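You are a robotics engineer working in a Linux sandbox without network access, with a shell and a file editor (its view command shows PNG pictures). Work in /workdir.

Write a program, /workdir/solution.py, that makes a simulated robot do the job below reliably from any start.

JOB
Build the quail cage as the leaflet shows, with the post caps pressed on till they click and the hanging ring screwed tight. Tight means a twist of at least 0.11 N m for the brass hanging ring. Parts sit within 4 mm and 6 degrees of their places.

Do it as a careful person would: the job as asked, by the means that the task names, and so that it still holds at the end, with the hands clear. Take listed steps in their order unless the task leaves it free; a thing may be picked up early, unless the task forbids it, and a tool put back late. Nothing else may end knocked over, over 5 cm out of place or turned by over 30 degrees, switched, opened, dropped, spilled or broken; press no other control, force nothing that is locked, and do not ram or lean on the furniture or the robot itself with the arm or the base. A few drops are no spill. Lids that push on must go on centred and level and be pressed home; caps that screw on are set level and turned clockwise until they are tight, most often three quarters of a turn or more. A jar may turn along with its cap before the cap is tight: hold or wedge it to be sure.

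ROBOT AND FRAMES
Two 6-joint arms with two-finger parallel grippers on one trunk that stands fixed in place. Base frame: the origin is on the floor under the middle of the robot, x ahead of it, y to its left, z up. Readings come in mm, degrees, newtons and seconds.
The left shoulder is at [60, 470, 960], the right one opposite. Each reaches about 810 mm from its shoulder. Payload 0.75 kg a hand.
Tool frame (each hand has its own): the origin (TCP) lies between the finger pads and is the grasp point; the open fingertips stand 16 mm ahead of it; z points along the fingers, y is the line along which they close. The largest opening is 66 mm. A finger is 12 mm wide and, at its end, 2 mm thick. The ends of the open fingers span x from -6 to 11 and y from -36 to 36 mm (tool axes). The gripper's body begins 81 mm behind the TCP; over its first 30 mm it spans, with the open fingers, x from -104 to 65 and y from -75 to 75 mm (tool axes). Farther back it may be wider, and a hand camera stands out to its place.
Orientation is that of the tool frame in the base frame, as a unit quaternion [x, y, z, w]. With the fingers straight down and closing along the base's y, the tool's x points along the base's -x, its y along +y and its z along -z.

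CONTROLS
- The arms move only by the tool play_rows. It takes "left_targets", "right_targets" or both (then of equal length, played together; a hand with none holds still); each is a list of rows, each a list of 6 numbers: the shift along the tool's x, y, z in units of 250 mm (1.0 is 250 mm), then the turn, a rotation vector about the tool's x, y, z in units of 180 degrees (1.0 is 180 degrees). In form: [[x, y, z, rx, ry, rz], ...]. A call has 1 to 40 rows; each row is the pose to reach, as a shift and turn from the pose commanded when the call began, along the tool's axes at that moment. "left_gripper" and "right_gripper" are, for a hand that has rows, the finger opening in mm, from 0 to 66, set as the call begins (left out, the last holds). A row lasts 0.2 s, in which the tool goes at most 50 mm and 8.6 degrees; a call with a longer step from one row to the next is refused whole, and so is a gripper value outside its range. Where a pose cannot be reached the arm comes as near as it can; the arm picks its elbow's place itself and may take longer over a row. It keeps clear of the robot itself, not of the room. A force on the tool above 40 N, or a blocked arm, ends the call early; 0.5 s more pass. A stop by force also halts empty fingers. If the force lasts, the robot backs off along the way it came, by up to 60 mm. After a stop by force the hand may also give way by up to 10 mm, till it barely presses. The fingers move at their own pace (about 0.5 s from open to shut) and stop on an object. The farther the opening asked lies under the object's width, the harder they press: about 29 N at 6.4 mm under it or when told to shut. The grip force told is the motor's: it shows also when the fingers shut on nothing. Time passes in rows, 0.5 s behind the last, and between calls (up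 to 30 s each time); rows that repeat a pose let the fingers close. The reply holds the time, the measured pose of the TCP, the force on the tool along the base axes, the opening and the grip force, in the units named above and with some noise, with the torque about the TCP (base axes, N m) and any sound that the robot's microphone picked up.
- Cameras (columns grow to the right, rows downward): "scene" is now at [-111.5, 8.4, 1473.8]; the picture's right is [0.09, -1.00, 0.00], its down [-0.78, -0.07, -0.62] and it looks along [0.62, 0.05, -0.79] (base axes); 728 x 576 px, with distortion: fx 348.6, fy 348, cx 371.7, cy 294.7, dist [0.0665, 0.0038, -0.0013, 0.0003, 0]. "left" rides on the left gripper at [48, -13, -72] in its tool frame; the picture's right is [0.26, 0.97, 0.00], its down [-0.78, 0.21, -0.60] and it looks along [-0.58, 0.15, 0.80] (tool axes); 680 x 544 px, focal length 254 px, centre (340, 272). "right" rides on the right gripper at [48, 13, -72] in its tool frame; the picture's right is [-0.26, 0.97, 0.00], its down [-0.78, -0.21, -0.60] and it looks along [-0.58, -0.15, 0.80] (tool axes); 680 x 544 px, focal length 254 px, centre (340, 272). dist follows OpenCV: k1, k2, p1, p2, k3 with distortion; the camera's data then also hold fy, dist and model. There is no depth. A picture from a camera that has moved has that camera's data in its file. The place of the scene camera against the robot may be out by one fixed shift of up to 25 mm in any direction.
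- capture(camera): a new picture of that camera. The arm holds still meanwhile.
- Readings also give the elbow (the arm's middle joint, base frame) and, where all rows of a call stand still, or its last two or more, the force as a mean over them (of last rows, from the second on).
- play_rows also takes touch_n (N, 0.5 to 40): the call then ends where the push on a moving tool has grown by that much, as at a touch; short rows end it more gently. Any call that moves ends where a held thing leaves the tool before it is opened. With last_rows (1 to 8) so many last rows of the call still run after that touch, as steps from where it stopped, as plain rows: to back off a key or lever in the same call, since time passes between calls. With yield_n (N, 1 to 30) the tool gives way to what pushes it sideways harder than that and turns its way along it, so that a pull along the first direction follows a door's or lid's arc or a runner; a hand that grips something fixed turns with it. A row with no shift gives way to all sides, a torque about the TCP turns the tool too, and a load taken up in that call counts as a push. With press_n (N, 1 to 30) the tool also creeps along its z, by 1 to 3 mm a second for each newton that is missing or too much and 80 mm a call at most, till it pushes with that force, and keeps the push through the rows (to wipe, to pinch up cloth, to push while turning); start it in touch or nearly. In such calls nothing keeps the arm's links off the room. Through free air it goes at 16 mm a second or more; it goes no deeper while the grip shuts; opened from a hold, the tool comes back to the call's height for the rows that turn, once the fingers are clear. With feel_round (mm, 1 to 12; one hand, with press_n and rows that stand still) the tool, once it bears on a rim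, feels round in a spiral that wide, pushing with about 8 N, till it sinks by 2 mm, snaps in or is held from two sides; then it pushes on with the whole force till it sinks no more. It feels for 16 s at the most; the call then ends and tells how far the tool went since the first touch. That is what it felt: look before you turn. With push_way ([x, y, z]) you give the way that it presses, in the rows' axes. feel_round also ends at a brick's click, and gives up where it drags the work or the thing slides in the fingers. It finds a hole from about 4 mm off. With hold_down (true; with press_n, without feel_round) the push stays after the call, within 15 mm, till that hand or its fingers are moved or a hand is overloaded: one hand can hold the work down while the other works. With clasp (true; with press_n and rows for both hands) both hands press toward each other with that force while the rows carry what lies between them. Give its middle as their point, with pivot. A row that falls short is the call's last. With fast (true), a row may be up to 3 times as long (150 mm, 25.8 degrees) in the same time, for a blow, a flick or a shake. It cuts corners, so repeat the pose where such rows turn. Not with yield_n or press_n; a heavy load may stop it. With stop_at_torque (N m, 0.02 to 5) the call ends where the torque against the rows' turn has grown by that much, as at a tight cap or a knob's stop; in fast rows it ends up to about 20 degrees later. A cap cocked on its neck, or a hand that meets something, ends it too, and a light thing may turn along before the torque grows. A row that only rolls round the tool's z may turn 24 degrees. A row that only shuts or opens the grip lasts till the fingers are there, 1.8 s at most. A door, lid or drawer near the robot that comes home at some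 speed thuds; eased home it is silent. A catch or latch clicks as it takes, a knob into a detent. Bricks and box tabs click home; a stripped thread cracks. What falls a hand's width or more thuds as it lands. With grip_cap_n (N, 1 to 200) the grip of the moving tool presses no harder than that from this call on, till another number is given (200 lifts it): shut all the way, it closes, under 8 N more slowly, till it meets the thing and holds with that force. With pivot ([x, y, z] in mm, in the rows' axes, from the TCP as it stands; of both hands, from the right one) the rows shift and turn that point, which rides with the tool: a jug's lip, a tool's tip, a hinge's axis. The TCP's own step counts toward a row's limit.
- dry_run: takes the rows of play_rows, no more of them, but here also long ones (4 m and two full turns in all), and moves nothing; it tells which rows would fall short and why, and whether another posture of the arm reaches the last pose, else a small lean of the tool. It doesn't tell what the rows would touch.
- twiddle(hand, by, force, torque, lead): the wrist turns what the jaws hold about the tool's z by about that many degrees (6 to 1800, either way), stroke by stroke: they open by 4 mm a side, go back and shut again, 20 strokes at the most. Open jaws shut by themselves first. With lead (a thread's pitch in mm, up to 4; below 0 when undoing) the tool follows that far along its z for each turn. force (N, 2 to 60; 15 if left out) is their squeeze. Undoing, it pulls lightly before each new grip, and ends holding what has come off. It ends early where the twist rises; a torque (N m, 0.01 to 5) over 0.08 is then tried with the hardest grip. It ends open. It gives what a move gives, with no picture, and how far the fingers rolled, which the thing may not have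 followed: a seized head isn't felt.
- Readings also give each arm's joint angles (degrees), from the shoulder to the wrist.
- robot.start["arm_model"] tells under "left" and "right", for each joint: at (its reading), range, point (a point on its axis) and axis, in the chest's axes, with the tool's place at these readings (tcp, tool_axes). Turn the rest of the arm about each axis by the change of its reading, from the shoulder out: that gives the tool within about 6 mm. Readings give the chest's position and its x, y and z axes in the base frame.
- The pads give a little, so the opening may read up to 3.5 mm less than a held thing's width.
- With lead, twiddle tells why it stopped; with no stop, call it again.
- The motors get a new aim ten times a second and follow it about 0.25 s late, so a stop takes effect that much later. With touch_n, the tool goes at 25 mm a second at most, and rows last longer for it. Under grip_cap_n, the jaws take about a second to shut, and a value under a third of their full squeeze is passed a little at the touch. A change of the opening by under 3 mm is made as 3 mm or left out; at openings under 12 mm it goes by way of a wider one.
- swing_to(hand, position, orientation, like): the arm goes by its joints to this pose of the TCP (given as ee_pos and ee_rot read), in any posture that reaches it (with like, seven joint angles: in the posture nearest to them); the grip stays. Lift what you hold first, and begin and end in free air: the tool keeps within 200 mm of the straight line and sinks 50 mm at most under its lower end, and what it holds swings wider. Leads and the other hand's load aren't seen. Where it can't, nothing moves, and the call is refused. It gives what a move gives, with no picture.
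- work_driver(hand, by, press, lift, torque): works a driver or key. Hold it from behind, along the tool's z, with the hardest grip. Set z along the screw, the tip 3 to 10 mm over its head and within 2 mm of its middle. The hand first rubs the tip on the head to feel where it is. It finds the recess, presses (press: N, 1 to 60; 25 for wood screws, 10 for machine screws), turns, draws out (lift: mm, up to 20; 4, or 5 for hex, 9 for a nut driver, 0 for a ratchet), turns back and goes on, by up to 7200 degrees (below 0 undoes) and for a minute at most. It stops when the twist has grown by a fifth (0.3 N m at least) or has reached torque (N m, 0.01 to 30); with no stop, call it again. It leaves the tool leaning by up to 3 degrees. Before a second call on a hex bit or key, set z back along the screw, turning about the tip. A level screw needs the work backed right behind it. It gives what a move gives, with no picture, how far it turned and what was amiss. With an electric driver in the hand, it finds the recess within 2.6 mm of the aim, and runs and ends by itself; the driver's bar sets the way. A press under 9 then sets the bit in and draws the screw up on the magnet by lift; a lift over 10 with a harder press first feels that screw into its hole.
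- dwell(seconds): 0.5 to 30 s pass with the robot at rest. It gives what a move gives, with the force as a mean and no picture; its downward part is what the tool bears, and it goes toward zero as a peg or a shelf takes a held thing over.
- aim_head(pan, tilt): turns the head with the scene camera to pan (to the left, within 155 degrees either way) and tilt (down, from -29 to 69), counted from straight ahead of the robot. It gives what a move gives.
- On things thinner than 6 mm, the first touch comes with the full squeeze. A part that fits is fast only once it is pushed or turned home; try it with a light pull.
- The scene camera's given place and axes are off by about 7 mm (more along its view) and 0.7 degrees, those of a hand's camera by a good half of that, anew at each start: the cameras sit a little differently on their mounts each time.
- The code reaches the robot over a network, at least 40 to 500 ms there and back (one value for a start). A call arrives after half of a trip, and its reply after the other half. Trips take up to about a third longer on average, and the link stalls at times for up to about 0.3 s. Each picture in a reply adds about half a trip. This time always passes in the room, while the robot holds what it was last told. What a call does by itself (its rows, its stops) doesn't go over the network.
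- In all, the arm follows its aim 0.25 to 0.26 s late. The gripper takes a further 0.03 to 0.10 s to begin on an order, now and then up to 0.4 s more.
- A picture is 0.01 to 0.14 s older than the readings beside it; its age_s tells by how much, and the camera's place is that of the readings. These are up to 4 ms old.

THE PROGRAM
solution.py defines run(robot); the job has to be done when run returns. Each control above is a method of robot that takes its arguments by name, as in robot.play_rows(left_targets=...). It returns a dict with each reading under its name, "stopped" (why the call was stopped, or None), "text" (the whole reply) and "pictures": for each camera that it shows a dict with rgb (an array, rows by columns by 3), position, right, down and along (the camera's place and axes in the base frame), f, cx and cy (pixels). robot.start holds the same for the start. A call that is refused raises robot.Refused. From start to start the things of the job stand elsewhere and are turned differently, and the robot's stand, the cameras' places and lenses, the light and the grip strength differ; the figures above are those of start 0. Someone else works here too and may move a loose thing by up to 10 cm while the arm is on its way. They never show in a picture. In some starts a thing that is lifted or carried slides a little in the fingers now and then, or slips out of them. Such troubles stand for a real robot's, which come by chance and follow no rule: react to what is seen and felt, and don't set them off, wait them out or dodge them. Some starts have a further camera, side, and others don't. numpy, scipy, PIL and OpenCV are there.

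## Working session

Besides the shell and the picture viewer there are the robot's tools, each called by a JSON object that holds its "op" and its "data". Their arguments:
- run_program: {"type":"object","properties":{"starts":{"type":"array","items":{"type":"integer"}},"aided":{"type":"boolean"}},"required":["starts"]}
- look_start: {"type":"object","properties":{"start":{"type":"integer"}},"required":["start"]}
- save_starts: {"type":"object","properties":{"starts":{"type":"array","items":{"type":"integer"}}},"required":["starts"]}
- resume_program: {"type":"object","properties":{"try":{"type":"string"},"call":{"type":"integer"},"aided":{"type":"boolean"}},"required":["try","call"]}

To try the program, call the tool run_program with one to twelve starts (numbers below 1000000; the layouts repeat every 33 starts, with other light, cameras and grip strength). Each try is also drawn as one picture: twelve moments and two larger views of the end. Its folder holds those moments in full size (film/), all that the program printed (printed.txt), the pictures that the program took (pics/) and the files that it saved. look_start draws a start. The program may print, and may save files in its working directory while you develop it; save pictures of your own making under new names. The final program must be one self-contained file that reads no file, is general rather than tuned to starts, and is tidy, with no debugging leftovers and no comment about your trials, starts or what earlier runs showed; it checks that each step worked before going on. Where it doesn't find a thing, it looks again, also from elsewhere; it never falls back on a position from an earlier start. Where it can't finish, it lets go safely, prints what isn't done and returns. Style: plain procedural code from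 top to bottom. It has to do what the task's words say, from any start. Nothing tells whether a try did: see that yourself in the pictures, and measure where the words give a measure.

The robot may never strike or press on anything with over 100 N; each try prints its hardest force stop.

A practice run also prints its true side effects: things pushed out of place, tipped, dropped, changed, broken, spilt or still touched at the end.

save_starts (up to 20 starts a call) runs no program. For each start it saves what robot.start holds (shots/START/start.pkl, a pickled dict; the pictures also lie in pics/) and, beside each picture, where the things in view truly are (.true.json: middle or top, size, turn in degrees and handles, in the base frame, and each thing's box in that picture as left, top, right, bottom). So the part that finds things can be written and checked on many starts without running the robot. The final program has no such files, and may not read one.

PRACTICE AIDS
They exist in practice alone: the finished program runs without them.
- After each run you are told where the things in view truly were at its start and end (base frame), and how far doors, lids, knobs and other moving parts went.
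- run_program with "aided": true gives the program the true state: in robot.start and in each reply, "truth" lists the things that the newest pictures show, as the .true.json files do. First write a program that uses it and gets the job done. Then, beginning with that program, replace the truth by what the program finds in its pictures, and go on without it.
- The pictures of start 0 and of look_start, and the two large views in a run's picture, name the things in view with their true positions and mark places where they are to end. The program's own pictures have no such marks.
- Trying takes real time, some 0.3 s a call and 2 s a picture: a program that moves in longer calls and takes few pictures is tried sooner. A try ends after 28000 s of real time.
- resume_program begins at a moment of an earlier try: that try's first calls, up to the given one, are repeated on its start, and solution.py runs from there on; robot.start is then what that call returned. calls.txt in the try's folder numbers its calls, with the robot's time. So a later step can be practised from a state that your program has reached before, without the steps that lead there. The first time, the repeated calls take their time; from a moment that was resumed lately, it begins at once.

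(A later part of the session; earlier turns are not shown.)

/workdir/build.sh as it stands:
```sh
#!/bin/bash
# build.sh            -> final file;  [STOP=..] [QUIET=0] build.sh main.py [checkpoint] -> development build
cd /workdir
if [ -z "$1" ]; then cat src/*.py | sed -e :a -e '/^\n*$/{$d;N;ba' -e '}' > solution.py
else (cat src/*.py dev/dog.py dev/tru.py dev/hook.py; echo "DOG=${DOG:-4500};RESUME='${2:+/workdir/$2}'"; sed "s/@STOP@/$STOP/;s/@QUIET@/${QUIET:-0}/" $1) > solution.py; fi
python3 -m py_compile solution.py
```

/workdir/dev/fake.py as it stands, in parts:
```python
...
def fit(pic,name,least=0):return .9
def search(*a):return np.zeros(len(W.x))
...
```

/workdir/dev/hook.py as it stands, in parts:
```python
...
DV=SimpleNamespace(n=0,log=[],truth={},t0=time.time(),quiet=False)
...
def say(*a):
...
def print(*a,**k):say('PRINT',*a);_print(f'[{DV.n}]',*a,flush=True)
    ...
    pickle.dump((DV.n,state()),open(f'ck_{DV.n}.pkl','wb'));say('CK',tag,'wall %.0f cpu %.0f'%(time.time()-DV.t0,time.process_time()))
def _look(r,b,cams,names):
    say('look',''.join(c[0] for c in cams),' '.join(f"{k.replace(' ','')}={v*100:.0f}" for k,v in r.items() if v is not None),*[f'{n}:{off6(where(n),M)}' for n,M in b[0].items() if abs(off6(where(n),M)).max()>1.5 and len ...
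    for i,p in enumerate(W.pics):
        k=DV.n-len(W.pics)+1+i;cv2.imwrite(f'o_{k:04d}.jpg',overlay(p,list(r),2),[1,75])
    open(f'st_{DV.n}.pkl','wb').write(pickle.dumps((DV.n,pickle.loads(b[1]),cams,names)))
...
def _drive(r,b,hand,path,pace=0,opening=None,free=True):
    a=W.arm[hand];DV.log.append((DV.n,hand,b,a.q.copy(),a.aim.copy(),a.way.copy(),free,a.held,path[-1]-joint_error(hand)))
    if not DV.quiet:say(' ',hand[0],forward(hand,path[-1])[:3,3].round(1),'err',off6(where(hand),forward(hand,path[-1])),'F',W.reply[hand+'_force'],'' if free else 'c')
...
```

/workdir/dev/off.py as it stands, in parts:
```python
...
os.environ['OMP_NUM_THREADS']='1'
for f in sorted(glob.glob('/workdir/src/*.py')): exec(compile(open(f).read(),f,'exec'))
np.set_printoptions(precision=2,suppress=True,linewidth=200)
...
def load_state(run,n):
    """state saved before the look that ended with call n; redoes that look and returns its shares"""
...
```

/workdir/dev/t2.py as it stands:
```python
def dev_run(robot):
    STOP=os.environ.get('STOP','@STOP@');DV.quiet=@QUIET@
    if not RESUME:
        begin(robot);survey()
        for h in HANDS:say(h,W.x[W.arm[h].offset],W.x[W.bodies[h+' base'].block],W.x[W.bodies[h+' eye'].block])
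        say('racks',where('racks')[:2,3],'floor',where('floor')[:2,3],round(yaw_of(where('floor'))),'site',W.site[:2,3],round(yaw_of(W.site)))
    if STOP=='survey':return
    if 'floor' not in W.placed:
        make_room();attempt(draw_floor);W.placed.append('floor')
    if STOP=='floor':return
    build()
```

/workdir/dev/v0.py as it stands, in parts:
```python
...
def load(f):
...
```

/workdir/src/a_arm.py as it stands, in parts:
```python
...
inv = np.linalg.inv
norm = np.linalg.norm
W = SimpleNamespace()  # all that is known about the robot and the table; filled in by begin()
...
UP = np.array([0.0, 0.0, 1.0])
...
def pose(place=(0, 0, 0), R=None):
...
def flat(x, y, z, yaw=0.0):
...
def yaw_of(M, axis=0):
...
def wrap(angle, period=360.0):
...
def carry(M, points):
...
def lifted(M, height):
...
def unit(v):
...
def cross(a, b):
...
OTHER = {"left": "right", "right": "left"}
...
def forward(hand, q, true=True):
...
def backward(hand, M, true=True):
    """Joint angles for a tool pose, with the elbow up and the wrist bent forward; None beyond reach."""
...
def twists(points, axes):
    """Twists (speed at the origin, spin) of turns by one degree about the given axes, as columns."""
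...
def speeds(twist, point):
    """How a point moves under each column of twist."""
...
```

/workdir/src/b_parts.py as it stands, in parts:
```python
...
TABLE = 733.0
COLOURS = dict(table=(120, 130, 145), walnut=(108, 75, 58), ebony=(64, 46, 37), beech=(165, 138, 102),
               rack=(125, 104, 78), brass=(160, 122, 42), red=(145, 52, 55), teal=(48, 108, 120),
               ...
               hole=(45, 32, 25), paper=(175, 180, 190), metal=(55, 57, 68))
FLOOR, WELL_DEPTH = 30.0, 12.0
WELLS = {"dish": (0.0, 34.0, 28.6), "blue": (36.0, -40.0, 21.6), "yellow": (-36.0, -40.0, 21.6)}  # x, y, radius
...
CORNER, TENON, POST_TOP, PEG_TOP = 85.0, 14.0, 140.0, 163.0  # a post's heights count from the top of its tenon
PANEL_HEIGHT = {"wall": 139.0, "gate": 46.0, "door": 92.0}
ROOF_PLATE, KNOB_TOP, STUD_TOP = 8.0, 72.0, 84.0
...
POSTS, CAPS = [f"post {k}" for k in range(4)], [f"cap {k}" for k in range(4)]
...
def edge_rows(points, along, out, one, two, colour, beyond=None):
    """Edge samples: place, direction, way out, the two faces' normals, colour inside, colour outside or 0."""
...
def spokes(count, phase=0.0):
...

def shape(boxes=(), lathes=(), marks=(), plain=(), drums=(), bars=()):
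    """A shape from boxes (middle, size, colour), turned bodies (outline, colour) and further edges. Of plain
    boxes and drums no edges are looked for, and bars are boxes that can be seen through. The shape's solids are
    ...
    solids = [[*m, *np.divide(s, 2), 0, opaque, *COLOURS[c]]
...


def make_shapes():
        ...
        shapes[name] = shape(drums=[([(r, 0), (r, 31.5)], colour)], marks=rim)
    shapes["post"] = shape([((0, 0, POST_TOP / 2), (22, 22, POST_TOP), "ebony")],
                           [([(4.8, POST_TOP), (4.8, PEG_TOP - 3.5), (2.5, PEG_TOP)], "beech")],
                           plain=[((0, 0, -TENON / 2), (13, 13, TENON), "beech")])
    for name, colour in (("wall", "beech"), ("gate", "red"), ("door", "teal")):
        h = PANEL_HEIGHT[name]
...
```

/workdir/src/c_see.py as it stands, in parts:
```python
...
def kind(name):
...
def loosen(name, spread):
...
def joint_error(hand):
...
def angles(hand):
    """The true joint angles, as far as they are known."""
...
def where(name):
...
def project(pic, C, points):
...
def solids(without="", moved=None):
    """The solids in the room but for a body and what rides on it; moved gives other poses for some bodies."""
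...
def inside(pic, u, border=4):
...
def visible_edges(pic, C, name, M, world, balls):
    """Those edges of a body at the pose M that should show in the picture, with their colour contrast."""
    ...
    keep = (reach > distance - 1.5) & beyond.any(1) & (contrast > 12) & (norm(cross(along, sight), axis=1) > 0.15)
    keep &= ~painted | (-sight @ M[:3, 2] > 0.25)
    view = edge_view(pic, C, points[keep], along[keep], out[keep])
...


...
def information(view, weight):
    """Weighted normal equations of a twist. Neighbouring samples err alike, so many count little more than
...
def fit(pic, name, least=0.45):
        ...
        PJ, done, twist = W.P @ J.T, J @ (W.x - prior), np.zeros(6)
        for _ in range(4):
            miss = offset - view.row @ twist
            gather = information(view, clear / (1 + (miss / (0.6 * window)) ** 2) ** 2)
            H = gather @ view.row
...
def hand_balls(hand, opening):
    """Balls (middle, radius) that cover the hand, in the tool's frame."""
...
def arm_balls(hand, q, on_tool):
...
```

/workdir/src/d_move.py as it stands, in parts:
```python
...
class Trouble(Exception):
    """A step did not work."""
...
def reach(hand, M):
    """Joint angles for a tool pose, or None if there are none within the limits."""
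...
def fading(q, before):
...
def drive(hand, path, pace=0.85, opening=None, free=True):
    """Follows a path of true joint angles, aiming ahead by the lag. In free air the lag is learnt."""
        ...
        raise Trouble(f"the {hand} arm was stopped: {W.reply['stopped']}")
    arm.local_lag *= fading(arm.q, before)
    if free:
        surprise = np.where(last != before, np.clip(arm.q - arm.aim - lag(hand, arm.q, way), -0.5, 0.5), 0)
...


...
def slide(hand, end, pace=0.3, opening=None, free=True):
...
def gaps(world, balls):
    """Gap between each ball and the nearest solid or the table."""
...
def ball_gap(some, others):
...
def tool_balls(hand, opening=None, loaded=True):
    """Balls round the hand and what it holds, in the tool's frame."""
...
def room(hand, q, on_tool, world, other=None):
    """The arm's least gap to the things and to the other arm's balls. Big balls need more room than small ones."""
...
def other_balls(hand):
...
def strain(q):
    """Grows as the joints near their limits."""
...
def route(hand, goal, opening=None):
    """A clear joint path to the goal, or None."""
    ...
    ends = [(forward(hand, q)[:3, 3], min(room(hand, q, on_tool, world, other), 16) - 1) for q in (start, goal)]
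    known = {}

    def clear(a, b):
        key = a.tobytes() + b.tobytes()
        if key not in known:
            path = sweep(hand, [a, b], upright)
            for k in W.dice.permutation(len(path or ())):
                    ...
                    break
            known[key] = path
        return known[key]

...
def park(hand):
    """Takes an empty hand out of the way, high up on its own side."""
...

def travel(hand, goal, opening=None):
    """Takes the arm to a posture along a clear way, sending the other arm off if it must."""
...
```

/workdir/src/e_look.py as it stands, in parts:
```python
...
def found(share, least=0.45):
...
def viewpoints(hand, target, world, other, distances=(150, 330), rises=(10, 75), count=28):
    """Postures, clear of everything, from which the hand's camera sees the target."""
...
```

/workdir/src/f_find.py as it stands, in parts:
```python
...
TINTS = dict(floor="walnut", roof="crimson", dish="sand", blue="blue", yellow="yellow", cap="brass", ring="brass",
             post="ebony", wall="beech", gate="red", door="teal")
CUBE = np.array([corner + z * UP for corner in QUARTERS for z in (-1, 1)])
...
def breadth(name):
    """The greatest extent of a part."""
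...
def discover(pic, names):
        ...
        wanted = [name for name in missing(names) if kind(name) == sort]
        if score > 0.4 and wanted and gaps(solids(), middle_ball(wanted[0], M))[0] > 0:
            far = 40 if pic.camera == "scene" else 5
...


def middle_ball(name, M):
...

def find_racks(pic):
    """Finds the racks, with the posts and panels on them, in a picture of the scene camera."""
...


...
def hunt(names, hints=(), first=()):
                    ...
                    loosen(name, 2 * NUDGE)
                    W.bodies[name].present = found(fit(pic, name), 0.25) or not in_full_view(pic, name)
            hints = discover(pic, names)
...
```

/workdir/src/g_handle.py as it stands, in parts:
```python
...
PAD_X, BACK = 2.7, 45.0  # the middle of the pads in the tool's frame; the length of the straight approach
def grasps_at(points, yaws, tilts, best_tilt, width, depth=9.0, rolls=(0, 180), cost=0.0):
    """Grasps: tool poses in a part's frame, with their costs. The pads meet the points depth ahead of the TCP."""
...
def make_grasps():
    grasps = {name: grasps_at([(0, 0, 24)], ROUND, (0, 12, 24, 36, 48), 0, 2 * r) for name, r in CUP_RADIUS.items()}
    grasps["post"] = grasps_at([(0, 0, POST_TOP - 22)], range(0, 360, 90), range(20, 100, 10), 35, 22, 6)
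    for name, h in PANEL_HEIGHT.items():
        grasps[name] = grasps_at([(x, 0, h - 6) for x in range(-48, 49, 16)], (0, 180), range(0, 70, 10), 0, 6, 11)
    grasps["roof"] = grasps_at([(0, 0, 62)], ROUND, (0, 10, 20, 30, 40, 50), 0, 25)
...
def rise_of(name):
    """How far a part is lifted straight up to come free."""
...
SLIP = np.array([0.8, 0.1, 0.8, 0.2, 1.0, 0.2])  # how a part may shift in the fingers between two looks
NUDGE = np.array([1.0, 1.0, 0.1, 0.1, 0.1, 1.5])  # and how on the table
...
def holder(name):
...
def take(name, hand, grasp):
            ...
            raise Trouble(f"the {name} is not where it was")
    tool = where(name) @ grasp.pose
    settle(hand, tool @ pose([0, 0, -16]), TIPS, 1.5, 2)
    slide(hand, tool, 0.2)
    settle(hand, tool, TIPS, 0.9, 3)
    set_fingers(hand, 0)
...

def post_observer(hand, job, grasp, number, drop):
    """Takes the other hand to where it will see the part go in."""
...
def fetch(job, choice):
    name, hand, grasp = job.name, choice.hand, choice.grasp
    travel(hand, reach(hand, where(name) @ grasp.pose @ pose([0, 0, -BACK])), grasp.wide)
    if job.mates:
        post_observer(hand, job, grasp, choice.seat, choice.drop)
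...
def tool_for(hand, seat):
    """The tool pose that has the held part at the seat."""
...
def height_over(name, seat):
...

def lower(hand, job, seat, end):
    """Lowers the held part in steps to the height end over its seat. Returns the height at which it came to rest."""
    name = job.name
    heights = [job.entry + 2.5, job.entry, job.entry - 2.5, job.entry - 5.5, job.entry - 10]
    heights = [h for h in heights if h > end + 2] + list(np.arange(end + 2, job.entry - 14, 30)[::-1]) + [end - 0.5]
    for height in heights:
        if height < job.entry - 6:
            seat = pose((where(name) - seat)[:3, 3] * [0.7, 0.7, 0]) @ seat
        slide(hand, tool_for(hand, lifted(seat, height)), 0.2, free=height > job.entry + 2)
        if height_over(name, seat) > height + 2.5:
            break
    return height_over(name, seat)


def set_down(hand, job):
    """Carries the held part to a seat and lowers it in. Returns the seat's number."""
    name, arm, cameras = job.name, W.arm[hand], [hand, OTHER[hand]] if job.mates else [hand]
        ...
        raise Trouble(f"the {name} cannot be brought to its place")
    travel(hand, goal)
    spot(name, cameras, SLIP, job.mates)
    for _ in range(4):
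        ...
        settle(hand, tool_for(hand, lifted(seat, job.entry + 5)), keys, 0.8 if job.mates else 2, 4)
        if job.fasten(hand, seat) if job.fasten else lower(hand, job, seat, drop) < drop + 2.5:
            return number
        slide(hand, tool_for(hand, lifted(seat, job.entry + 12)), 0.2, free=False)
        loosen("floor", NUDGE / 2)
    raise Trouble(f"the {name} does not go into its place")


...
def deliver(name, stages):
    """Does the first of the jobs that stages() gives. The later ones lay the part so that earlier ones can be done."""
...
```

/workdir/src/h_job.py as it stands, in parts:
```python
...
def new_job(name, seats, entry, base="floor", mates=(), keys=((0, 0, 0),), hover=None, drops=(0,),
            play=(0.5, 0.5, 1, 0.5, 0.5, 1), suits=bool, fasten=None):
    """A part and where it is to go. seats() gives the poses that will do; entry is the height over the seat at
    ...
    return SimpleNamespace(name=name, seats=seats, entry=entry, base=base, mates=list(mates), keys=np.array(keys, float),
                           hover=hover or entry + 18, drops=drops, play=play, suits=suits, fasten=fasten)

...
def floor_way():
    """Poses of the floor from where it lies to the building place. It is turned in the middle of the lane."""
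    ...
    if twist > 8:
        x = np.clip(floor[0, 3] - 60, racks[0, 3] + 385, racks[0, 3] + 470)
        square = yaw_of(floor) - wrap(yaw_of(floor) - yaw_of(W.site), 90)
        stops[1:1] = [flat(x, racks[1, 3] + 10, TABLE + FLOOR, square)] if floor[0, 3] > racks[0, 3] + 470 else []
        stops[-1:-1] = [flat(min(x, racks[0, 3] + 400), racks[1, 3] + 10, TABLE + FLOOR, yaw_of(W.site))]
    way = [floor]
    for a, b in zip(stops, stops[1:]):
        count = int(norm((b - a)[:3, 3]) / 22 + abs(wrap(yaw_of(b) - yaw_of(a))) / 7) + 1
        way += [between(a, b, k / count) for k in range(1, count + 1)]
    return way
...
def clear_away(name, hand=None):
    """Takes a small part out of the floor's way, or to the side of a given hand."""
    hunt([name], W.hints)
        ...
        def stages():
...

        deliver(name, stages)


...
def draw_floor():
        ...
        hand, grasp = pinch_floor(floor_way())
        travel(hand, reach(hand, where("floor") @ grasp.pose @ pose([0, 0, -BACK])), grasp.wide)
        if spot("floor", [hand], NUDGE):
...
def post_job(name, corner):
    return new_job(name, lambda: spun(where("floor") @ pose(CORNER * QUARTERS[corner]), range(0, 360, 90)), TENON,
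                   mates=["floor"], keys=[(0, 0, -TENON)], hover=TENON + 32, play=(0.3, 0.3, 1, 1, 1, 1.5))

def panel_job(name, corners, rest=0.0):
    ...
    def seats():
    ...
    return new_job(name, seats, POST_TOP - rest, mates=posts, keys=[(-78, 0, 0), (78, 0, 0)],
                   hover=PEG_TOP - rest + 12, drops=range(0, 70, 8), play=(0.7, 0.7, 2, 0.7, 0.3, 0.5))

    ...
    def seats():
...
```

View /workdir/v/a.png

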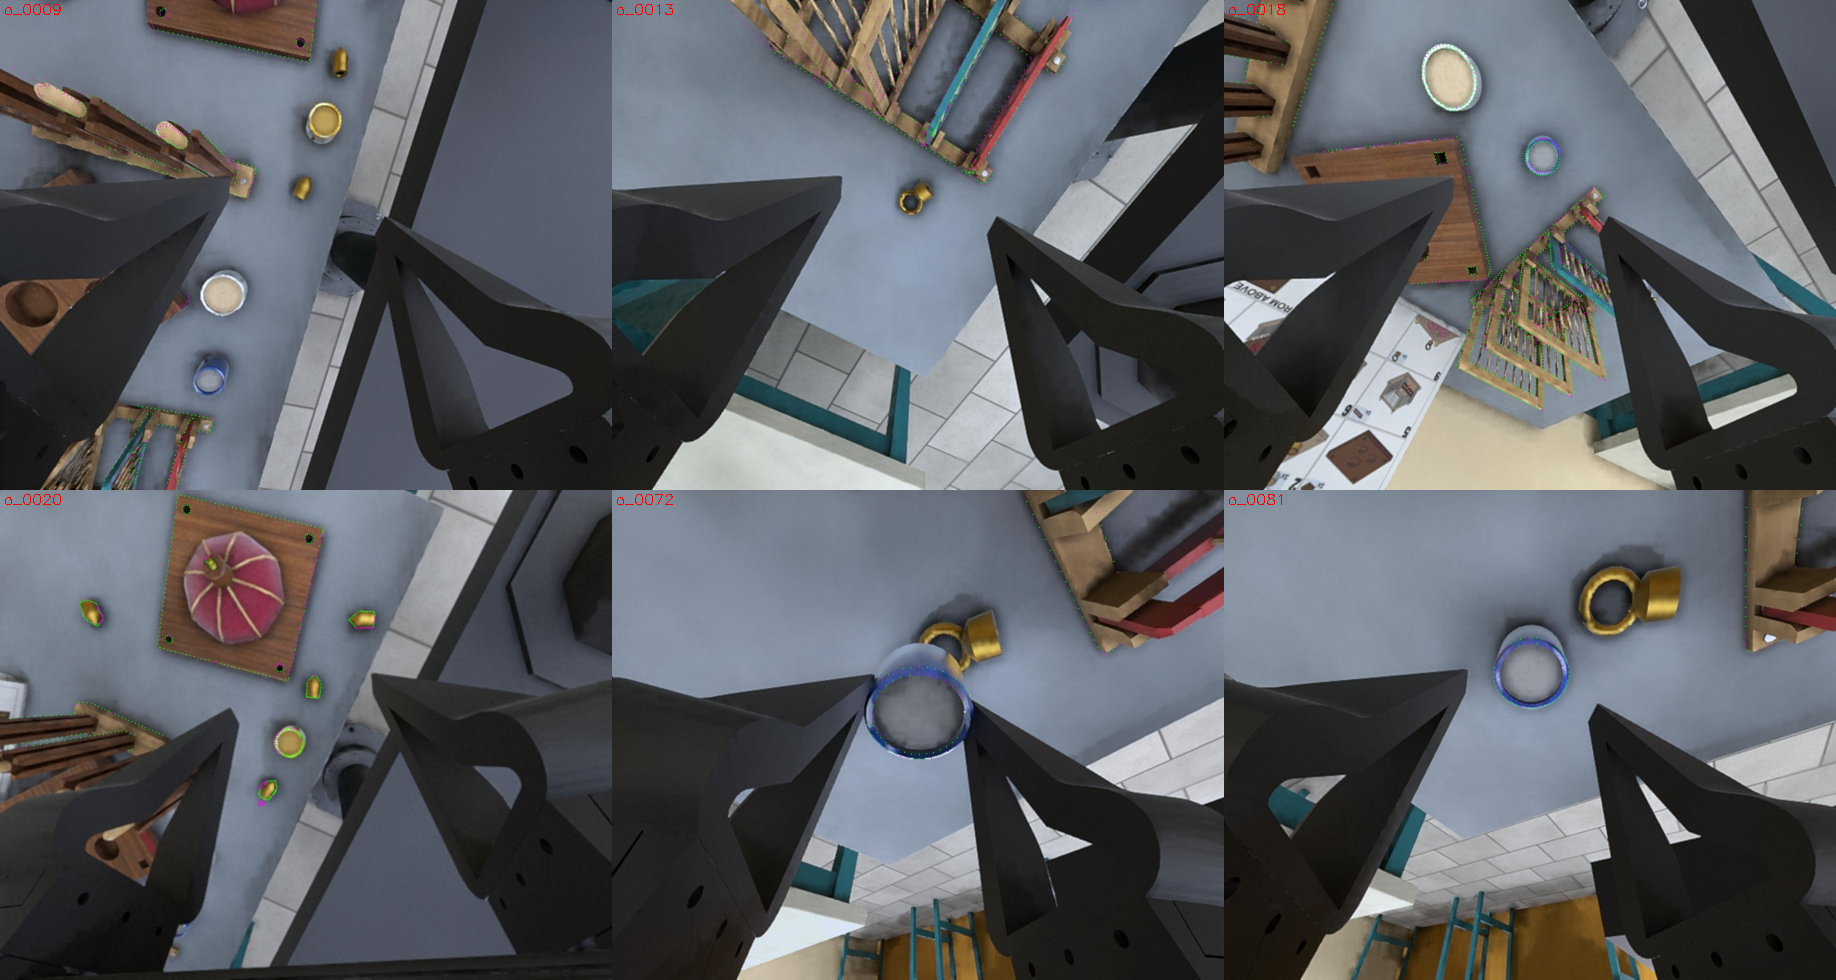

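```bash
cd /workdir; ls runs; ls runs/00[3-7]*/*.pkl runs/00[3-7]*/*.npy runs/00[3-7]*/*.json 2>/dev/null | head; cat dev/lagfit.py | head -5; python3 -c "
import json;print(json.load(open('shots/0/pics/000_scene.true.json'))['things'][:5])"; grep -n "discover" runs/010_start0/log.txt | cut -c1-220 | head; sed -n 1,12p runs/010_start0/calls.txt | cut -c1-200
```

```text
002_start1
004_start0
005_start0
006_start2
006_start25
006_start30
007_start2
008_start0
009_start0
009_start10
009_start19
009_start2
009_start27
009_start6
010_start0
010_start19
010_start2
010_start6
runs/004_start0/log.pkl
runs/005_start0/log.pkl
runs/006_start2/log.pkl
runs/007_start2/log.pkl
exec(open('/workdir/dev/off.py').read())
rows=[]
for f in sys.argv[1:]:
  for n,h,(q0,a0),q,a,way,free,held,want in pickle.load(open(f+'/log.pkl','rb')):
    if free and not 26<n<47:rows.append((h,q0,a0,q,a,way,weight_on(h,q)))
[{'name': 'cage floor', 'centre': [541.0, 92.0, 748.0], 'size': [210.0, 210.0, 30.0], 'yaw': -9.0, 'tilt': 0, 'foot_top_z': [733.0, 763.0], 'box': [313, 236, 406, 309]}, {'name': 'yellow seed cup', 'centre': [363.0, 134.0, 749.0], 'size': [42.0, 42.0, 32.0], 'yaw': 20.0, 'tilt': 0, 'foot_top_z': [733.0, 765.0], 'box': [329, 311, 347, 332]}, {'name': 'blue grit cup', 'centre': [298.0, 376.0, 749.0], 'size': [42.0, 42.0, 32.0], 'yaw': -2.0, 'tilt': 0, 'foot_top_z': [733.0, 765.0], 'box': [222, 325, 244, 347]}, {'name': 'white sand dish', 'centre': [373.0, 209.0, 749.0], 'size': [56.0, 56.0, 32.0], 'yaw': 86.0, 'tilt': 0, 'foot_top_z': [733.0, 765.0], 'box': [296, 303, 321, 328]}, {'name': 'grooved corner post', 'centre': [395.0, -90.0, 828.0], 'size': [22.0, 22.0, 177.0], 'yaw': -90.0, 'tilt': 0, 'foot_top_z': [739.0, 916.0], 'box': [424, 273, 441, 321]}]
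6:[6 8s]   discover scene roof[ 565. -320.  733.] scans roo84
7:[6 8s]   discover scene floor[543.  89. 763.] scans flo90
10:[8 14s]   discover left dish[371. 210. 733.] blue[298. 375. 733.] yellow[362. 136. 733.] ring[376. 127. 749.] scans dis40 dis83 dis18 dis18 dis15 dis19 blu70 yel77 yel43 yel9 yel9 yel23 yel27 rin40 rin44 rin47 rin53 r
13:[10 19s]   discover right cap 0[318. -66. 743.] cap 1[ 337. -212.  743.] cap 2[ 642. -120.  743.] cap 3[ 270. -247.  743.] scans cap62 cap65 cap76 cap83
75:[61 113s]   discover left scans
80:[64 118s]   discover left ring[254. 293. 748.] scans rin52
1 1.1 s swing_to
2 2.6 s play_rows
3 5.0 s play_rows
4 5.9 s swing_to
5 8.4 s play_rows
6 8.6 s capture
7 13.5 s play_rows
8 13.7 s capture
9 19.2 s play_rows
10 19.4 s capture
11 23.9 s play_rows
12 24.1 s capture
```

```bash
cd /workdir; python3 -c "
import pickle
for r in ('004_start0','005_start0','006_start2','007_start2'):
    L=pickle.load(open(f'runs/{r}/log.pkl','rb'));print(r,len(L),str(L[5])[:900])
"
```

```text
004_start0 17 ('go', {'stopped': None, 'text': "clock: 7.0\nleft_ee_pos: [619.4, 133.1, 960.1]\nleft_ee_rot: [0.0, 0.908, 0.001, 0.419]\nleft_force: [-13.5, 12.9, -1.3]\nleft_wrist_torque: [-0.21, -0.13, -0.2]\nleft_opening: 66.1\nleft_finger_force: 0.0\nleft_joint angles: [39.6, 39.3, 0.0, 63.2, -43.9, 44.6, 62.6]\nleft_elbow: [242.0, 319.1, 1154.9]\nright_ee_pos: [370.7, -658.8, 1026.3]\nright_ee_rot: [0.0, 1.0, 0.01, -0.015]\nright_force: [0.5, -0.2, 1.2]\nright_wrist_torque: [0.0, 0.11, -0.04]\nright_opening: 66.1\nright_finger_force: 0.0\nright_joint angles: [-31.3, 2.4, 0.0, 93.6, 0.0, 86.0, -31.3]\nright_elbow: [122.1, -506.9, 1257.1]\nleft joints allow a turn about the tool's z of: [230.0, -110.0]\nchest position: [0.0, -0.1, 959.9]\nchest axes: [[1.0, 0.0,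 0.0], [0.0, 1.0, 0.0], [0.0, 0.0, 1.0]]\nhead pan, tilt: [5.0, 51.7]", 'clock': 7.0, 'left_ee_pos': [619.4, 133.1, 960.1], 'left_ee_rot': 
005_start0 45 ('look', {'stopped': None, 'text': 'taken', 'clock': 6.0, 'left_ee_pos': [505.5, 99.9, 839.1], 'left_ee_rot': [-0.226, 0.932, -0.261, -0.112], 'left_force': [-13.9, 7.8, 2.3], 'left_wrist_torque': [0.14, 0.2, -0.21], 'left_opening': 66.1, 'left_finger_force': 0.1, 'left_joint angles': [29.5, 46.2, 0.0, 67.0, 36.3, 60.1, 40.0], 'left_elbow': [284.1, 342.9, 1125.0], 'right_ee_pos': [370.8, -658.8, 1026.3], 'right_ee_rot': [0.0, 1.0, 0.01, -0.015], 'right_force': [1.3, 0.2, 0.5], 'right_wrist_torque': [-0.01, 0.13, 0.02], 'right_opening': 66.1, 'right_finger_force': 0.0, 'right_joint angles': [-31.3, 2.4, 0.0, 93.6, 0.0, 86.0, -31.3], 'right_elbow': [122.1, -506.9, 1257.1], "left joints allow a turn about the tool's z of": [210.0, -130.0], 'chest position': [0.0, -0.1, 959.9], 'chest axes': [[1.0, 0.0, 0.0], [0.0, 1.0, 0.0], [0.0, 0.0, 1.0]], 'head pan, tilt': [5.0, 51.7], 'pictures': {'lef
006_start2 169 ('go', {'stopped': None, 'text': "clock: 11.4\nleft_ee_pos: [450.5, 520.9, 1073.4]\nleft_ee_rot: [-0.003, 0.927, -0.009, 0.374]\nleft_force: [5.7, 2.1, 1.8]\nleft_mean force: [6.97, 2.89, 2.34]\nleft_wrist_torque: [-0.11, 0.24, -0.06]\nleft_opening: 49.9\nleft_finger_force: 0.1\nleft_joint angles: [-12.1, -18.5, 0.0, 117.4, 14.7, 38.9, -19.7]\nleft_elbow: [22.0, 462.1, 1263.0]\nright_ee_pos: [327.1, -559.7, 1097.3]\nright_ee_rot: [-0.001, 1.0, 0.009, 0.003]\nright_force: [-5.2, 1.9, -3.6]\nright_mean force: [-4.76, 2.3, -4.37]\nright_wrist_torque: [-0.15, -0.15, -0.01]\nright_opening: 65.9\nright_finger_force: 0.0\nright_joint angles: [-19.2, -14.3, 0.0, 98.2, 1.0, 96.2, -19.2]\nright_elbow: [44.9, -465.0, 1264.9]\nleft joints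 allow a turn about the tool's z of: [150.0, -190.0]\nchest position: [-0.0, 0.0, 960.0]\nchest axes: [[1.0, 0.0, 0.0], [0.0, 1.0, 0.0], [0.0, 0.0, 1.0]]\nhead pan,
007_start2 75 ('dw', {'stopped': None, 'text': 'clock: 13.8\nleft_ee_pos: [381.9, 542.1, 1046.9]\nleft_ee_rot: [-0.088, 0.963, 0.015, 0.254]\nleft_force: [2.2, 0.3, 1.3]\nleft_mean force: [2.79, -0.07, 1.37]\nleft_wrist_torque: [0.04, 0.16, 0.0]\nleft_opening: 65.9\nleft_finger_force: 0.0\nleft_joint angles: [-14.3, -23.6, 0.0, 120.9, 3.5, 53.5, -5.2]\nleft_elbow: [-2.9, 454.1, 1259.0]\nright_ee_pos: [316.4, -159.9, 1083.6]\nright_ee_rot: [0.0, 1.0, -0.004, -0.002]\nright_force: [-0.4, -2.1, -1.4]\nright_mean force: [-0.81, -1.35, -1.44]\nright_wrist_torque: [0.07, -0.02, 0.03]\nright_opening: 65.9\nright_finger_force: 0.0\nright_joint angles: [50.5, 9.2, 0.0, 73.7, -0.1, 97.7, 50.4]\nright_elbow: [127.9, -388.2, 1246.9]\nchest position: [-0.0, 0.0, 960.0]\nchest axes: [[1.0, 0.0, 0.0], [0.0, 1.0, 0.0], [0.0, 0.0, 1.0]]\nhead pan, tilt: [-11.7, 55.8]', 'clock': 13.8, 'left_ee_pos': [381.9, 542.1, 1046
```

```bash
cd /workdir; cat > dev/col.py <<'E'
exec(open('/workdir/dev/off.py').read())
for run,n,k in(('010_start0',240,1),('010_start0',224,0),('010_start0',10,0),('010_start6',16,0),('010_start2',12,0),('010_start19',12,0),('010_start19',14,0)):
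    try:load_state(run,n)
    except Exception as e:print(e);continue
    p=W.pics[k];C=where(p.eye)
    for name in POSTS[:2]:
      M=where(name)
      for o in spokes(4):
        t=cross(UP,o);s=unit(C[:3,3]-carry(M,[0,0,70]))@(M[:3,:3]@o)
        if s<.25:continue
        r=[]
        for a in(-7,0,7):
            u=project(p,C,carry(M,11*o+a*t+np.arange(20,110,5)[:,None]*UP));u=u[inside(p,u)].astype(int)
            if len(u):r.append(np.median(p.rgb[u[:,1],u[:,0]],0).round())
        if r:print(run,n,name,round(s,2),round(norm(C[:3,3]-M[:3,3])),*r)
E
python3 dev/col.py
```

```text
010_start0 240 post 0 0.66 226 [108.  73.  54.] [26. 15.  8.] [97. 67. 50.]
010_start0 240 post 0 0.56 226 [74. 50. 39.] [27. 16.  9.] [71. 52. 42.]
010_start0 224 post 1 0.3 252 [90. 72. 63.] [40. 27. 18.] [96. 82. 81.]
010_start0 10 post 0 0.92 340 [73. 50. 37.] [17. 11.  8.] [66. 46. 35.]
010_start0 10 post 1 0.3 352 [98. 77. 68.] [41. 25. 22.] [89. 70. 63.]
010_start0 10 post 1 0.89 352 [75. 50. 36.] [14.  7.  4.] [71. 48. 35.]
010_start6 16 post 0 0.5 348 [42. 30. 24.] [9. 3. 0.] [39. 31. 29.]
010_start6 16 post 0 0.66 348 [67. 46. 33.] [11.  4.  1.] [63. 44. 32.]
010_start6 16 post 1 0.28 326 [55. 46. 42.] [27. 21. 19.] [60. 57. 62.]
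010_start6 16 post 1 0.74 326 [71. 48. 34.] [15.  8.  5.] [65. 44. 32.]
[Errno 2] No such file or directory: '/workdir/runs/010_start2/st_12.pkl'
010_start19 12 post 0 0.85 368 [109.  75.  57.] [38. 26. 21.] [95. 65. 52.]
010_start19 12 post 1 0.89 419 [33. 20. 14.] [99. 74. 61.] [98. 69. 57.]
010_start19 14 post 0 0.63 432 [84. 61. 49.] [30. 19. 13.] [79. 58. 48.]
010_start19 14 post 1 0.6 449 [81. 57. 44.] [28. 18. 12.] [77. 55. 43.]
010_start19 14 post 1 0.37 449 [108.  85.  77.] [24. 11.  4.] [94. 79. 78.]
```

```bash
cd /workdir; cat > dev/ed.py <<'E'
def sub(f,a,b,n=1):
    f='/workdir/'+(f if '/' in f else __import__('glob').glob('/workdir/src/'+f+'_*.py')[0][9:])
    s=open(f).read();assert s.count(a)>=1,(f,a);assert n==0 or s.count(a)==n,(f,a,s.count(a));open(f,'w').write(s.replace(a,b))
def redef(f,name,new):
    import re
    f='/workdir/'+(f if '/' in f else __import__('glob').glob('/workdir/src/'+f+'_*.py')[0][9:])
    s=open(f).read();m=re.search(r'^def '+name+r'\(.*?(?=^\S|\Z)',s,re.S|re.M);assert m,name
    open(f,'w').write(s[:m.start()]+(new.strip('\n')+'\n\n\n' if new else '')+s[m.end():])
E
python3 - <<'E'
exec(open('/workdir/dev/ed.py').read())
sub('b','walnut=(108, 75, 58), ebony=(64, 46, 37), beech','walnut=(108, 75, 58), beech')
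sub('b','30.0, 12.0','30.0, 14.0')
sub('b','''    shapes["post"] = shape([((0, 0, POST_TOP / 2), (22, 22, POST_TOP), "ebony")],
                           [([(4.8, POST_TOP), (4.8, PEG_TOP - 3.5), (2.5, PEG_TOP)], "beech")],
                           plain=[((0, 0, -TENON / 2), (13, 13, TENON), "beech")])
''','''    shapes["post"] = shape(lathes=[([(4.8, POST_TOP), (4.8, PEG_TOP - 3.5), (2.5, PEG_TOP)], "beech")],
                           marks=[post_edges()], plain=[((0, 0, POST_TOP / 2), (22, 22, POST_TOP), "walnut"),
                                                        ((0, 0, -TENON / 2), (13, 13, TENON), "walnut")])
''')
sub('b','''def shape(''','''def post_edges():
    """The corners of a post, its ends beside the grooves, and the lips of the grooves."""
    rows, heights = [], np.arange(2.0, POST_TOP, 5)[:, None] * UP
    for out in spokes(4):
        side, ribs = cross(UP, out), np.array([-9.5, -7.5, -5.5, 5.5, 7.5, 9.5])[:, None]
        rows.append(edge_rows(11 * (out + side) + heights, UP, out + side, out, side, "walnut"))
        rows.append(edge_rows(11 * out + ribs * side, side, out - UP, out, -UP, "walnut"))
        rows.append(edge_rows(11 * out + ribs[[0, 1, 4, 5]] * side + POST_TOP * UP, side, out + UP, out, UP, "walnut"))
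        rows += [edge_rows(11 * out + GROOVE / 2 * lip + heights[1:-3:2], UP, lip, out, -out, "hole", "walnut")
                 for lip in (side, -side)]
    return np.vstack(rows)


def shape(''')
sub('b','PANEL_HEIGHT = {','GROOVE = 6.7\nPANEL_HEIGHT = {')
sub('c','(-sight @ M[:3, 2] > 0.25)','((-sight @ M[:3, :3] * edges[:, 9:12]).sum(1) > 0.25)')
sub('f','post="ebony"','post="walnut"')
sub('f','''        if score > 0.4 and wanted and gaps(solids(), middle_ball(wanted[0], M))[0] > 0:''','''        if score > 0.4 and wanted and vacant(wanted[0], M):''')
sub('f','''def find_racks(''','''def vacant(name, M):
    """Whether no known thing lies where this part is thought to be."""
    ball = middle_ball(name, M)
    return gaps(solids(), ball)[0] > 0 and all(
        norm((middle_ball(other, where(other)) - ball)[0, :2]) > (breadth(name) + breadth(other)) / 3
        for other in SMALL if known(other) and name in SMALL)


def find_racks(''')
sub('f','found(fit(pic, name), 0.25) or','found(fit(pic, name)) or')
sub('d','''    arm.local_lag *= fading(arm.q, before)
''','''    if norm((where(hand) - forward(hand, path[-1]))[:3, 3]) > 25:
        raise Trouble(f"the {hand} arm is held up")
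    arm.local_lag *= fading(arm.q, before)
''')
sub('d','''    known = {}

    def clear(a, b):
        key = a.tobytes() + b.tobytes()
        if key not in known:
''','''    if ends[1][1] < -6:
        return None
    legs = {}

    def clear(a, b):
        key = a.tobytes() + b.tobytes()
        if key not in legs:
''')
sub('d','''            known[key] = path
        return known[key]''','''            legs[key] = path
        return legs[key]''')
sub('d','''def travel(''','''def make_way(hand, tools):
    """Sends the other arm off if it stands near these tool poses."""
    postures = [q for q in (backward(hand, tool) for tool in tools) if q is not None]
    balls = np.vstack([arm_balls(hand, q, tool_balls(hand, 66)) for q in postures])
    if ball_gap(balls, other_balls(hand)) < 22:
        park(OTHER[hand])


def travel(''')
sub('g','''    travel(hand, reach(hand, where(name) @ grasp.pose @ pose([0, 0, -BACK])), grasp.wide)
    if job.mates:''','''    tool = where(name) @ grasp.pose
    make_way(hand, [tool, tool @ pose([0, 0, -BACK]), lifted(tool, rise_of(name))])
    travel(hand, reach(hand, tool @ pose([0, 0, -BACK])), grasp.wide)
    if job.mates:''')
sub('g','''    travel(hand, goal)
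''','''    tool = tool_for(hand, lifted(job.seats()[number], drop))
    make_way(hand, [forward(hand, goal), tool, tool @ pose([0, 0, -BACK])])
    travel(hand, goal)
''')
sub('h','''        travel(hand, reach(hand, where("floor") @ grasp.pose @''','''        make_way(hand, [M @ grasp.pose for M in floor_way()])
        travel(hand, reach(hand, where("floor") @ grasp.pose @''')
sub('h','''        x = np.clip(floor[0, 3] - 60, racks[0, 3] + 385, racks[0, 3] + 470)
        square = yaw_of(floor) - wrap(yaw_of(floor) - yaw_of(W.site), 90)
        stops[1:1] = [flat(x, racks[1, 3] + 10, TABLE + FLOOR, square)] if floor[0, 3] > racks[0, 3] + 470 else []
        stops[-1:-1] = [flat(min(x, racks[0, 3] + 400), racks[1, 3] + 10, TABLE + FLOOR, yaw_of(W.site))]
''','''        square = yaw_of(floor) - wrap(yaw_of(floor) - yaw_of(W.site), 90)
        ahead = [(480, square), (385, square)] if abs(wrap(square - yaw_of(W.site))) > 1 else [(450, square)]
        ahead = [(x, yaw) for x, yaw in ahead if floor[0, 3] > racks[0, 3] + x + 20]
        if not ahead or abs(wrap(square - yaw_of(W.site))) > 1:
            ahead.append((385, yaw_of(W.site)))
        stops[1:1] = [flat(racks[0, 3] + x, racks[1, 3] + 14, TABLE + FLOOR, yaw) for x, yaw in ahead]
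''')
sub('h','''        deliver(name, stages)
''','''        if holder(name) or any(map(plan, stages())):
            deliver(name, stages)
''')
sub('h','''to the side of a given hand."""''','''to the side of a given hand. One that no hand can get at
    is left for later."""''')
# observer
redef('e','doubt','''
def doubt(hand, q, name, M, subject, world, balls):
    """How unsure (mm) the subject's points on a body at the pose M would be after a picture from the posture q."""
    arm = W.arm[hand]
    view = visible_edges(arm.lens, forward(hand, q) @ arm.mount, name, M, world, balls)
    H = information(view, np.minimum(view.contrast / 40, 1)) @ view.row if len(view.u) >= 16 else np.zeros((6, 6))
    spread = inv(inv(subject.sway @ subject.sway.T) + H)
    levers = [speeds(np.eye(6), point) * [[1], [1], [0.5]] for point in subject.points]
    return np.mean([np.trace(S @ spread @ S.T) for S in levers]) ** 0.5


def subject_at(points, frame, spread):
    """Points to be watched, which may be off by shifts along and turns about the frame's axes."""
    shifts = np.vstack([frame[:3, :3], np.zeros((3, 3))])
    return SimpleNamespace(points=points, sway=np.hstack([shifts, twists(frame[:3, 3], frame[:3, :3].T)]) * spread)
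''')
redef('e','watch','''
def watch(hand, subjects, busy, moved, afresh):
    """Takes a free hand to where its camera best shows the subjects, if afresh from another side than now. busy
    holds the balls of the other arm in each posture that it will take, first the one in which it is watched."""
    world, taken, now = solids(moved=moved), np.vstack(busy), angles(hand)
    poses = {name: moved.get(name, where(name)) for name in subjects}
    target = np.vstack([subject.points for subject in subjects.values()]).mean(0)
    postures = viewpoints(hand, target, world, taken)
    if W.arm[hand].opening > 60 and room(hand, now, tool_balls(hand), world, taken) > 14:
        postures.append(now)

    def sight(q):
        return unit(((forward(hand, q) @ W.arm[hand].mount)[:3, 3] - target) * [1, 1, 0])

    def cost(q):
        doubts = [doubt(hand, q, name, poses[name], subject, world, busy[0]) for name, subject in subjects.items()]
        stale = (sight(q) @ sight(now)) ** 2 if afresh else 0.08 * (q is not now)
        return np.mean(doubts) + 0.0004 * np.abs(q - now).sum() + 0.1 * strain(q) + stale

    for q in sorted(postures, key=cost)[:6]:
        if q is now:
            return
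        path = route(hand, q, 66)
        if path is not None:
            return drive(hand, path, opening=66)
    park(hand)
''')
redef('g','post_observer','''
def post_observer(hand, job, grasp, number, drop, afresh=False):
    """Takes the other hand to where it will see the part go in."""
    seat = job.seats()[number]
    poses = [lifted(seat, job.entry + 7), lifted(seat, job.hover), lifted(seat, drop), where(job.name)]
    tools = [M @ grasp.pose for M in poses]
    postures = [backward(hand, tool) for tool in tools + [tools[2] @ pose([0, 0, -BACK])]]
    busy = [arm_balls(hand, q, hand_balls(hand, grasp.ajar)) for q in postures if q is not None]
    keys = carry(lifted(seat, job.entry), job.keys)
    subjects = {mate: subject_at(keys[[norm(keys - where(mate)[:3, 3], axis=1).argmin()]], where(mate),
                                 [1.5, 1.5, 1, 0.5, 0.5, 0.7]) for mate in job.mates}
    subjects[job.name] = subject_at(keys, tools[0], [1.5, 1.5, 1.5, 0.5, 2.5, 0.5])
    watch(OTHER[hand], subjects, busy, {job.name: poses[0]}, afresh)
''')
sub('g','''    for _ in range(4):
        if job.mates:
''','''    for count in range(5):
        if job.mates:
            if count % 2:
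                post_observer(hand, job, held, number, drop, afresh=True)
''')
sub('g','''        loosen("floor", NUDGE / 2)
    raise''','''        loosen("floor", NUDGE / 2)
        loosen(name, 1.5 * SLIP)
    raise''')
redef('g','lower','''
def lower(hand, job, seat, end):
    """Lowers the held part in steps to the height end over its seat. Returns the height at which it came to rest."""
    name, height = job.name, job.entry + 5
    for _ in range(24):
        rest = height_over(name, seat)
        inserted = rest < job.entry - 3
        if rest < end + 0.8 or rest - height > (job.push if inserted else 5):
            break
        if inserted:
            seat = pose((where(name) - seat)[:3, 3] * [0.7, 0.7, 0]) @ seat
        step = 25 if rest < job.entry - 12 and rest - height < 2 else 3
        height = max(height - step, min(height - 2, end + 1))
        slide(hand, tool_for(hand, lifted(seat, height)), 0.2, free=height > job.entry + 1)
    return height_over(name, seat)
''')
sub('g','< drop + 2.5:','< drop + 2.8:')
sub('h','suits=bool, fasten=None):','suits=bool, push=5, fasten=None):')
sub('h','suits=suits, fasten','suits=suits, push=push, fasten')
sub('h','play=(0.3, 0.3, 1, 1, 1, 1.5))','play=(0.3, 0.3, 1, 1, 1, 1.5), push=14)')
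sub('h','play=(0.7, 0.7, 2, 0.7, 0.3, 0.5))','play=(0.7, 0.7, 2, 0.7, 0.3, 0.5), push=8)')
sub('g','''    for name, h in PANEL_HEIGHT.items():
        grasps[name] = grasps_at([(x''','''    for grasp in grasps["post"]:
        grasp.cost += 0.5 * (grasp.pose[2, 0] > 0.2)  # from above, the camera does not see the post's foot
    for name, h in PANEL_HEIGHT.items():
        grasps[name] = grasps_at([(x''')
sub('g','range(20, 100, 10), 35, 22, 6)','range(0, 100, 10), 20, 22, 6)')
sub('dev/hook.py',"path[-1]-joint_error(hand)))","path[-1]-joint_error(hand),W.reply[hand+'_force'],W.reply[hand+'_wrist_torque']))")
sub('dev/hook.py','''    for i,p in enumerate(W.pics):''','''    tr(names)
    for i,p in enumerate(W.pics):''')
sub('dev/hook.py','''def _look(''','''TN=dict(floor='floor',roof='roof',dish='dish',blue='blue',yellow='yellow',post='corner post',wall='wall',gate='gate',door='door',cap='cap',ring='ring')
def tr(names):
    out=[]
    for n in names:
        if not known(n) or len(names)>8:continue
        h=W.shapes[kind(n)].hull;c=carry(where(n),(h.min(0)+h.max(0))/2)
        T=[t for t in DV.truth if TN[kind(n)] in t['name']]
        if T:
            t=min(T,key=lambda t:norm(c-t['centre']))
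            if norm(c-t['centre'])<40:out.append(f"{n}{(c-t['centre']).round(1)}t{t['tilt']}/{np.degrees(np.arccos(min(where(n)[2,2],1))):.1f}")
    if out:say('      est-true',*out)
def _look(''')
E
./build.sh dev/t2.py && python3 dev/fake.py 0; rm -f /tmp/*.pkl /tmp/o_*.jpg; grep -n -B6 "Trying" /tmp/log.txt | cut -c1-150 | head -40;  rm /tmp/log.txt; python3 dev/f1.py 0 1 2 3 4 5 6 7 8 2>&1 | tail -12
```

```text
[497] FINISHED
0 True [ 3. -2.]  floor [-0.  2.] -0.1 roof [-1.  3.] 0.3 ['roof:0.84', 'floor:0.87'] 5 0.8s
1 True [-12.   3.]  floor [-1.  0.] 0.1 roof [-4. -1.] -0.2 ['roof:0.75', 'floor:0.78'] 6 0.8s
2 True [4. 6.]  floor [-0. -0.] -0.5 roof [ 1. -3.] 0.2 ['roof:0.72', 'floor:0.81'] 6 0.8s
3 True [-8. -6.]  floor [1. 0.] -0.2 roof [ 2. -2.] -0.3 ['roof:0.69', 'floor:0.84'] 6 0.8s
4 True [-1. -7.]  floor [1. 1.] 0.5 roof [ 4. -3.] 0.6 ['roof:0.69', 'floor:0.90'] 6 0.8s
5 True [3. 5.]  floor [0. 0.] 0.1 roof [ 1. -3.] 0.3 ['roof:0.73', 'floor:0.93'] 6 0.8s
6 True [-22.   2.]  floor [1. 0.] 0.7 roof [ 4. -4.] 0.3 ['roof:0.85', 'floor:0.79'] 6 0.8s
7 True [  6. -11.]  floor [ 1. -0.] 0.2 roof [ 4. -1.] 0.5 ['roof:0.75', 'floor:0.83'] 5 0.8s
8 True [ 16. -12.]  floor [ 2. -1.] 0.1 roof [ 3. -6.] 0.2 ['roof:0.72', 'floor:0.81'] 6 0.8s
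```

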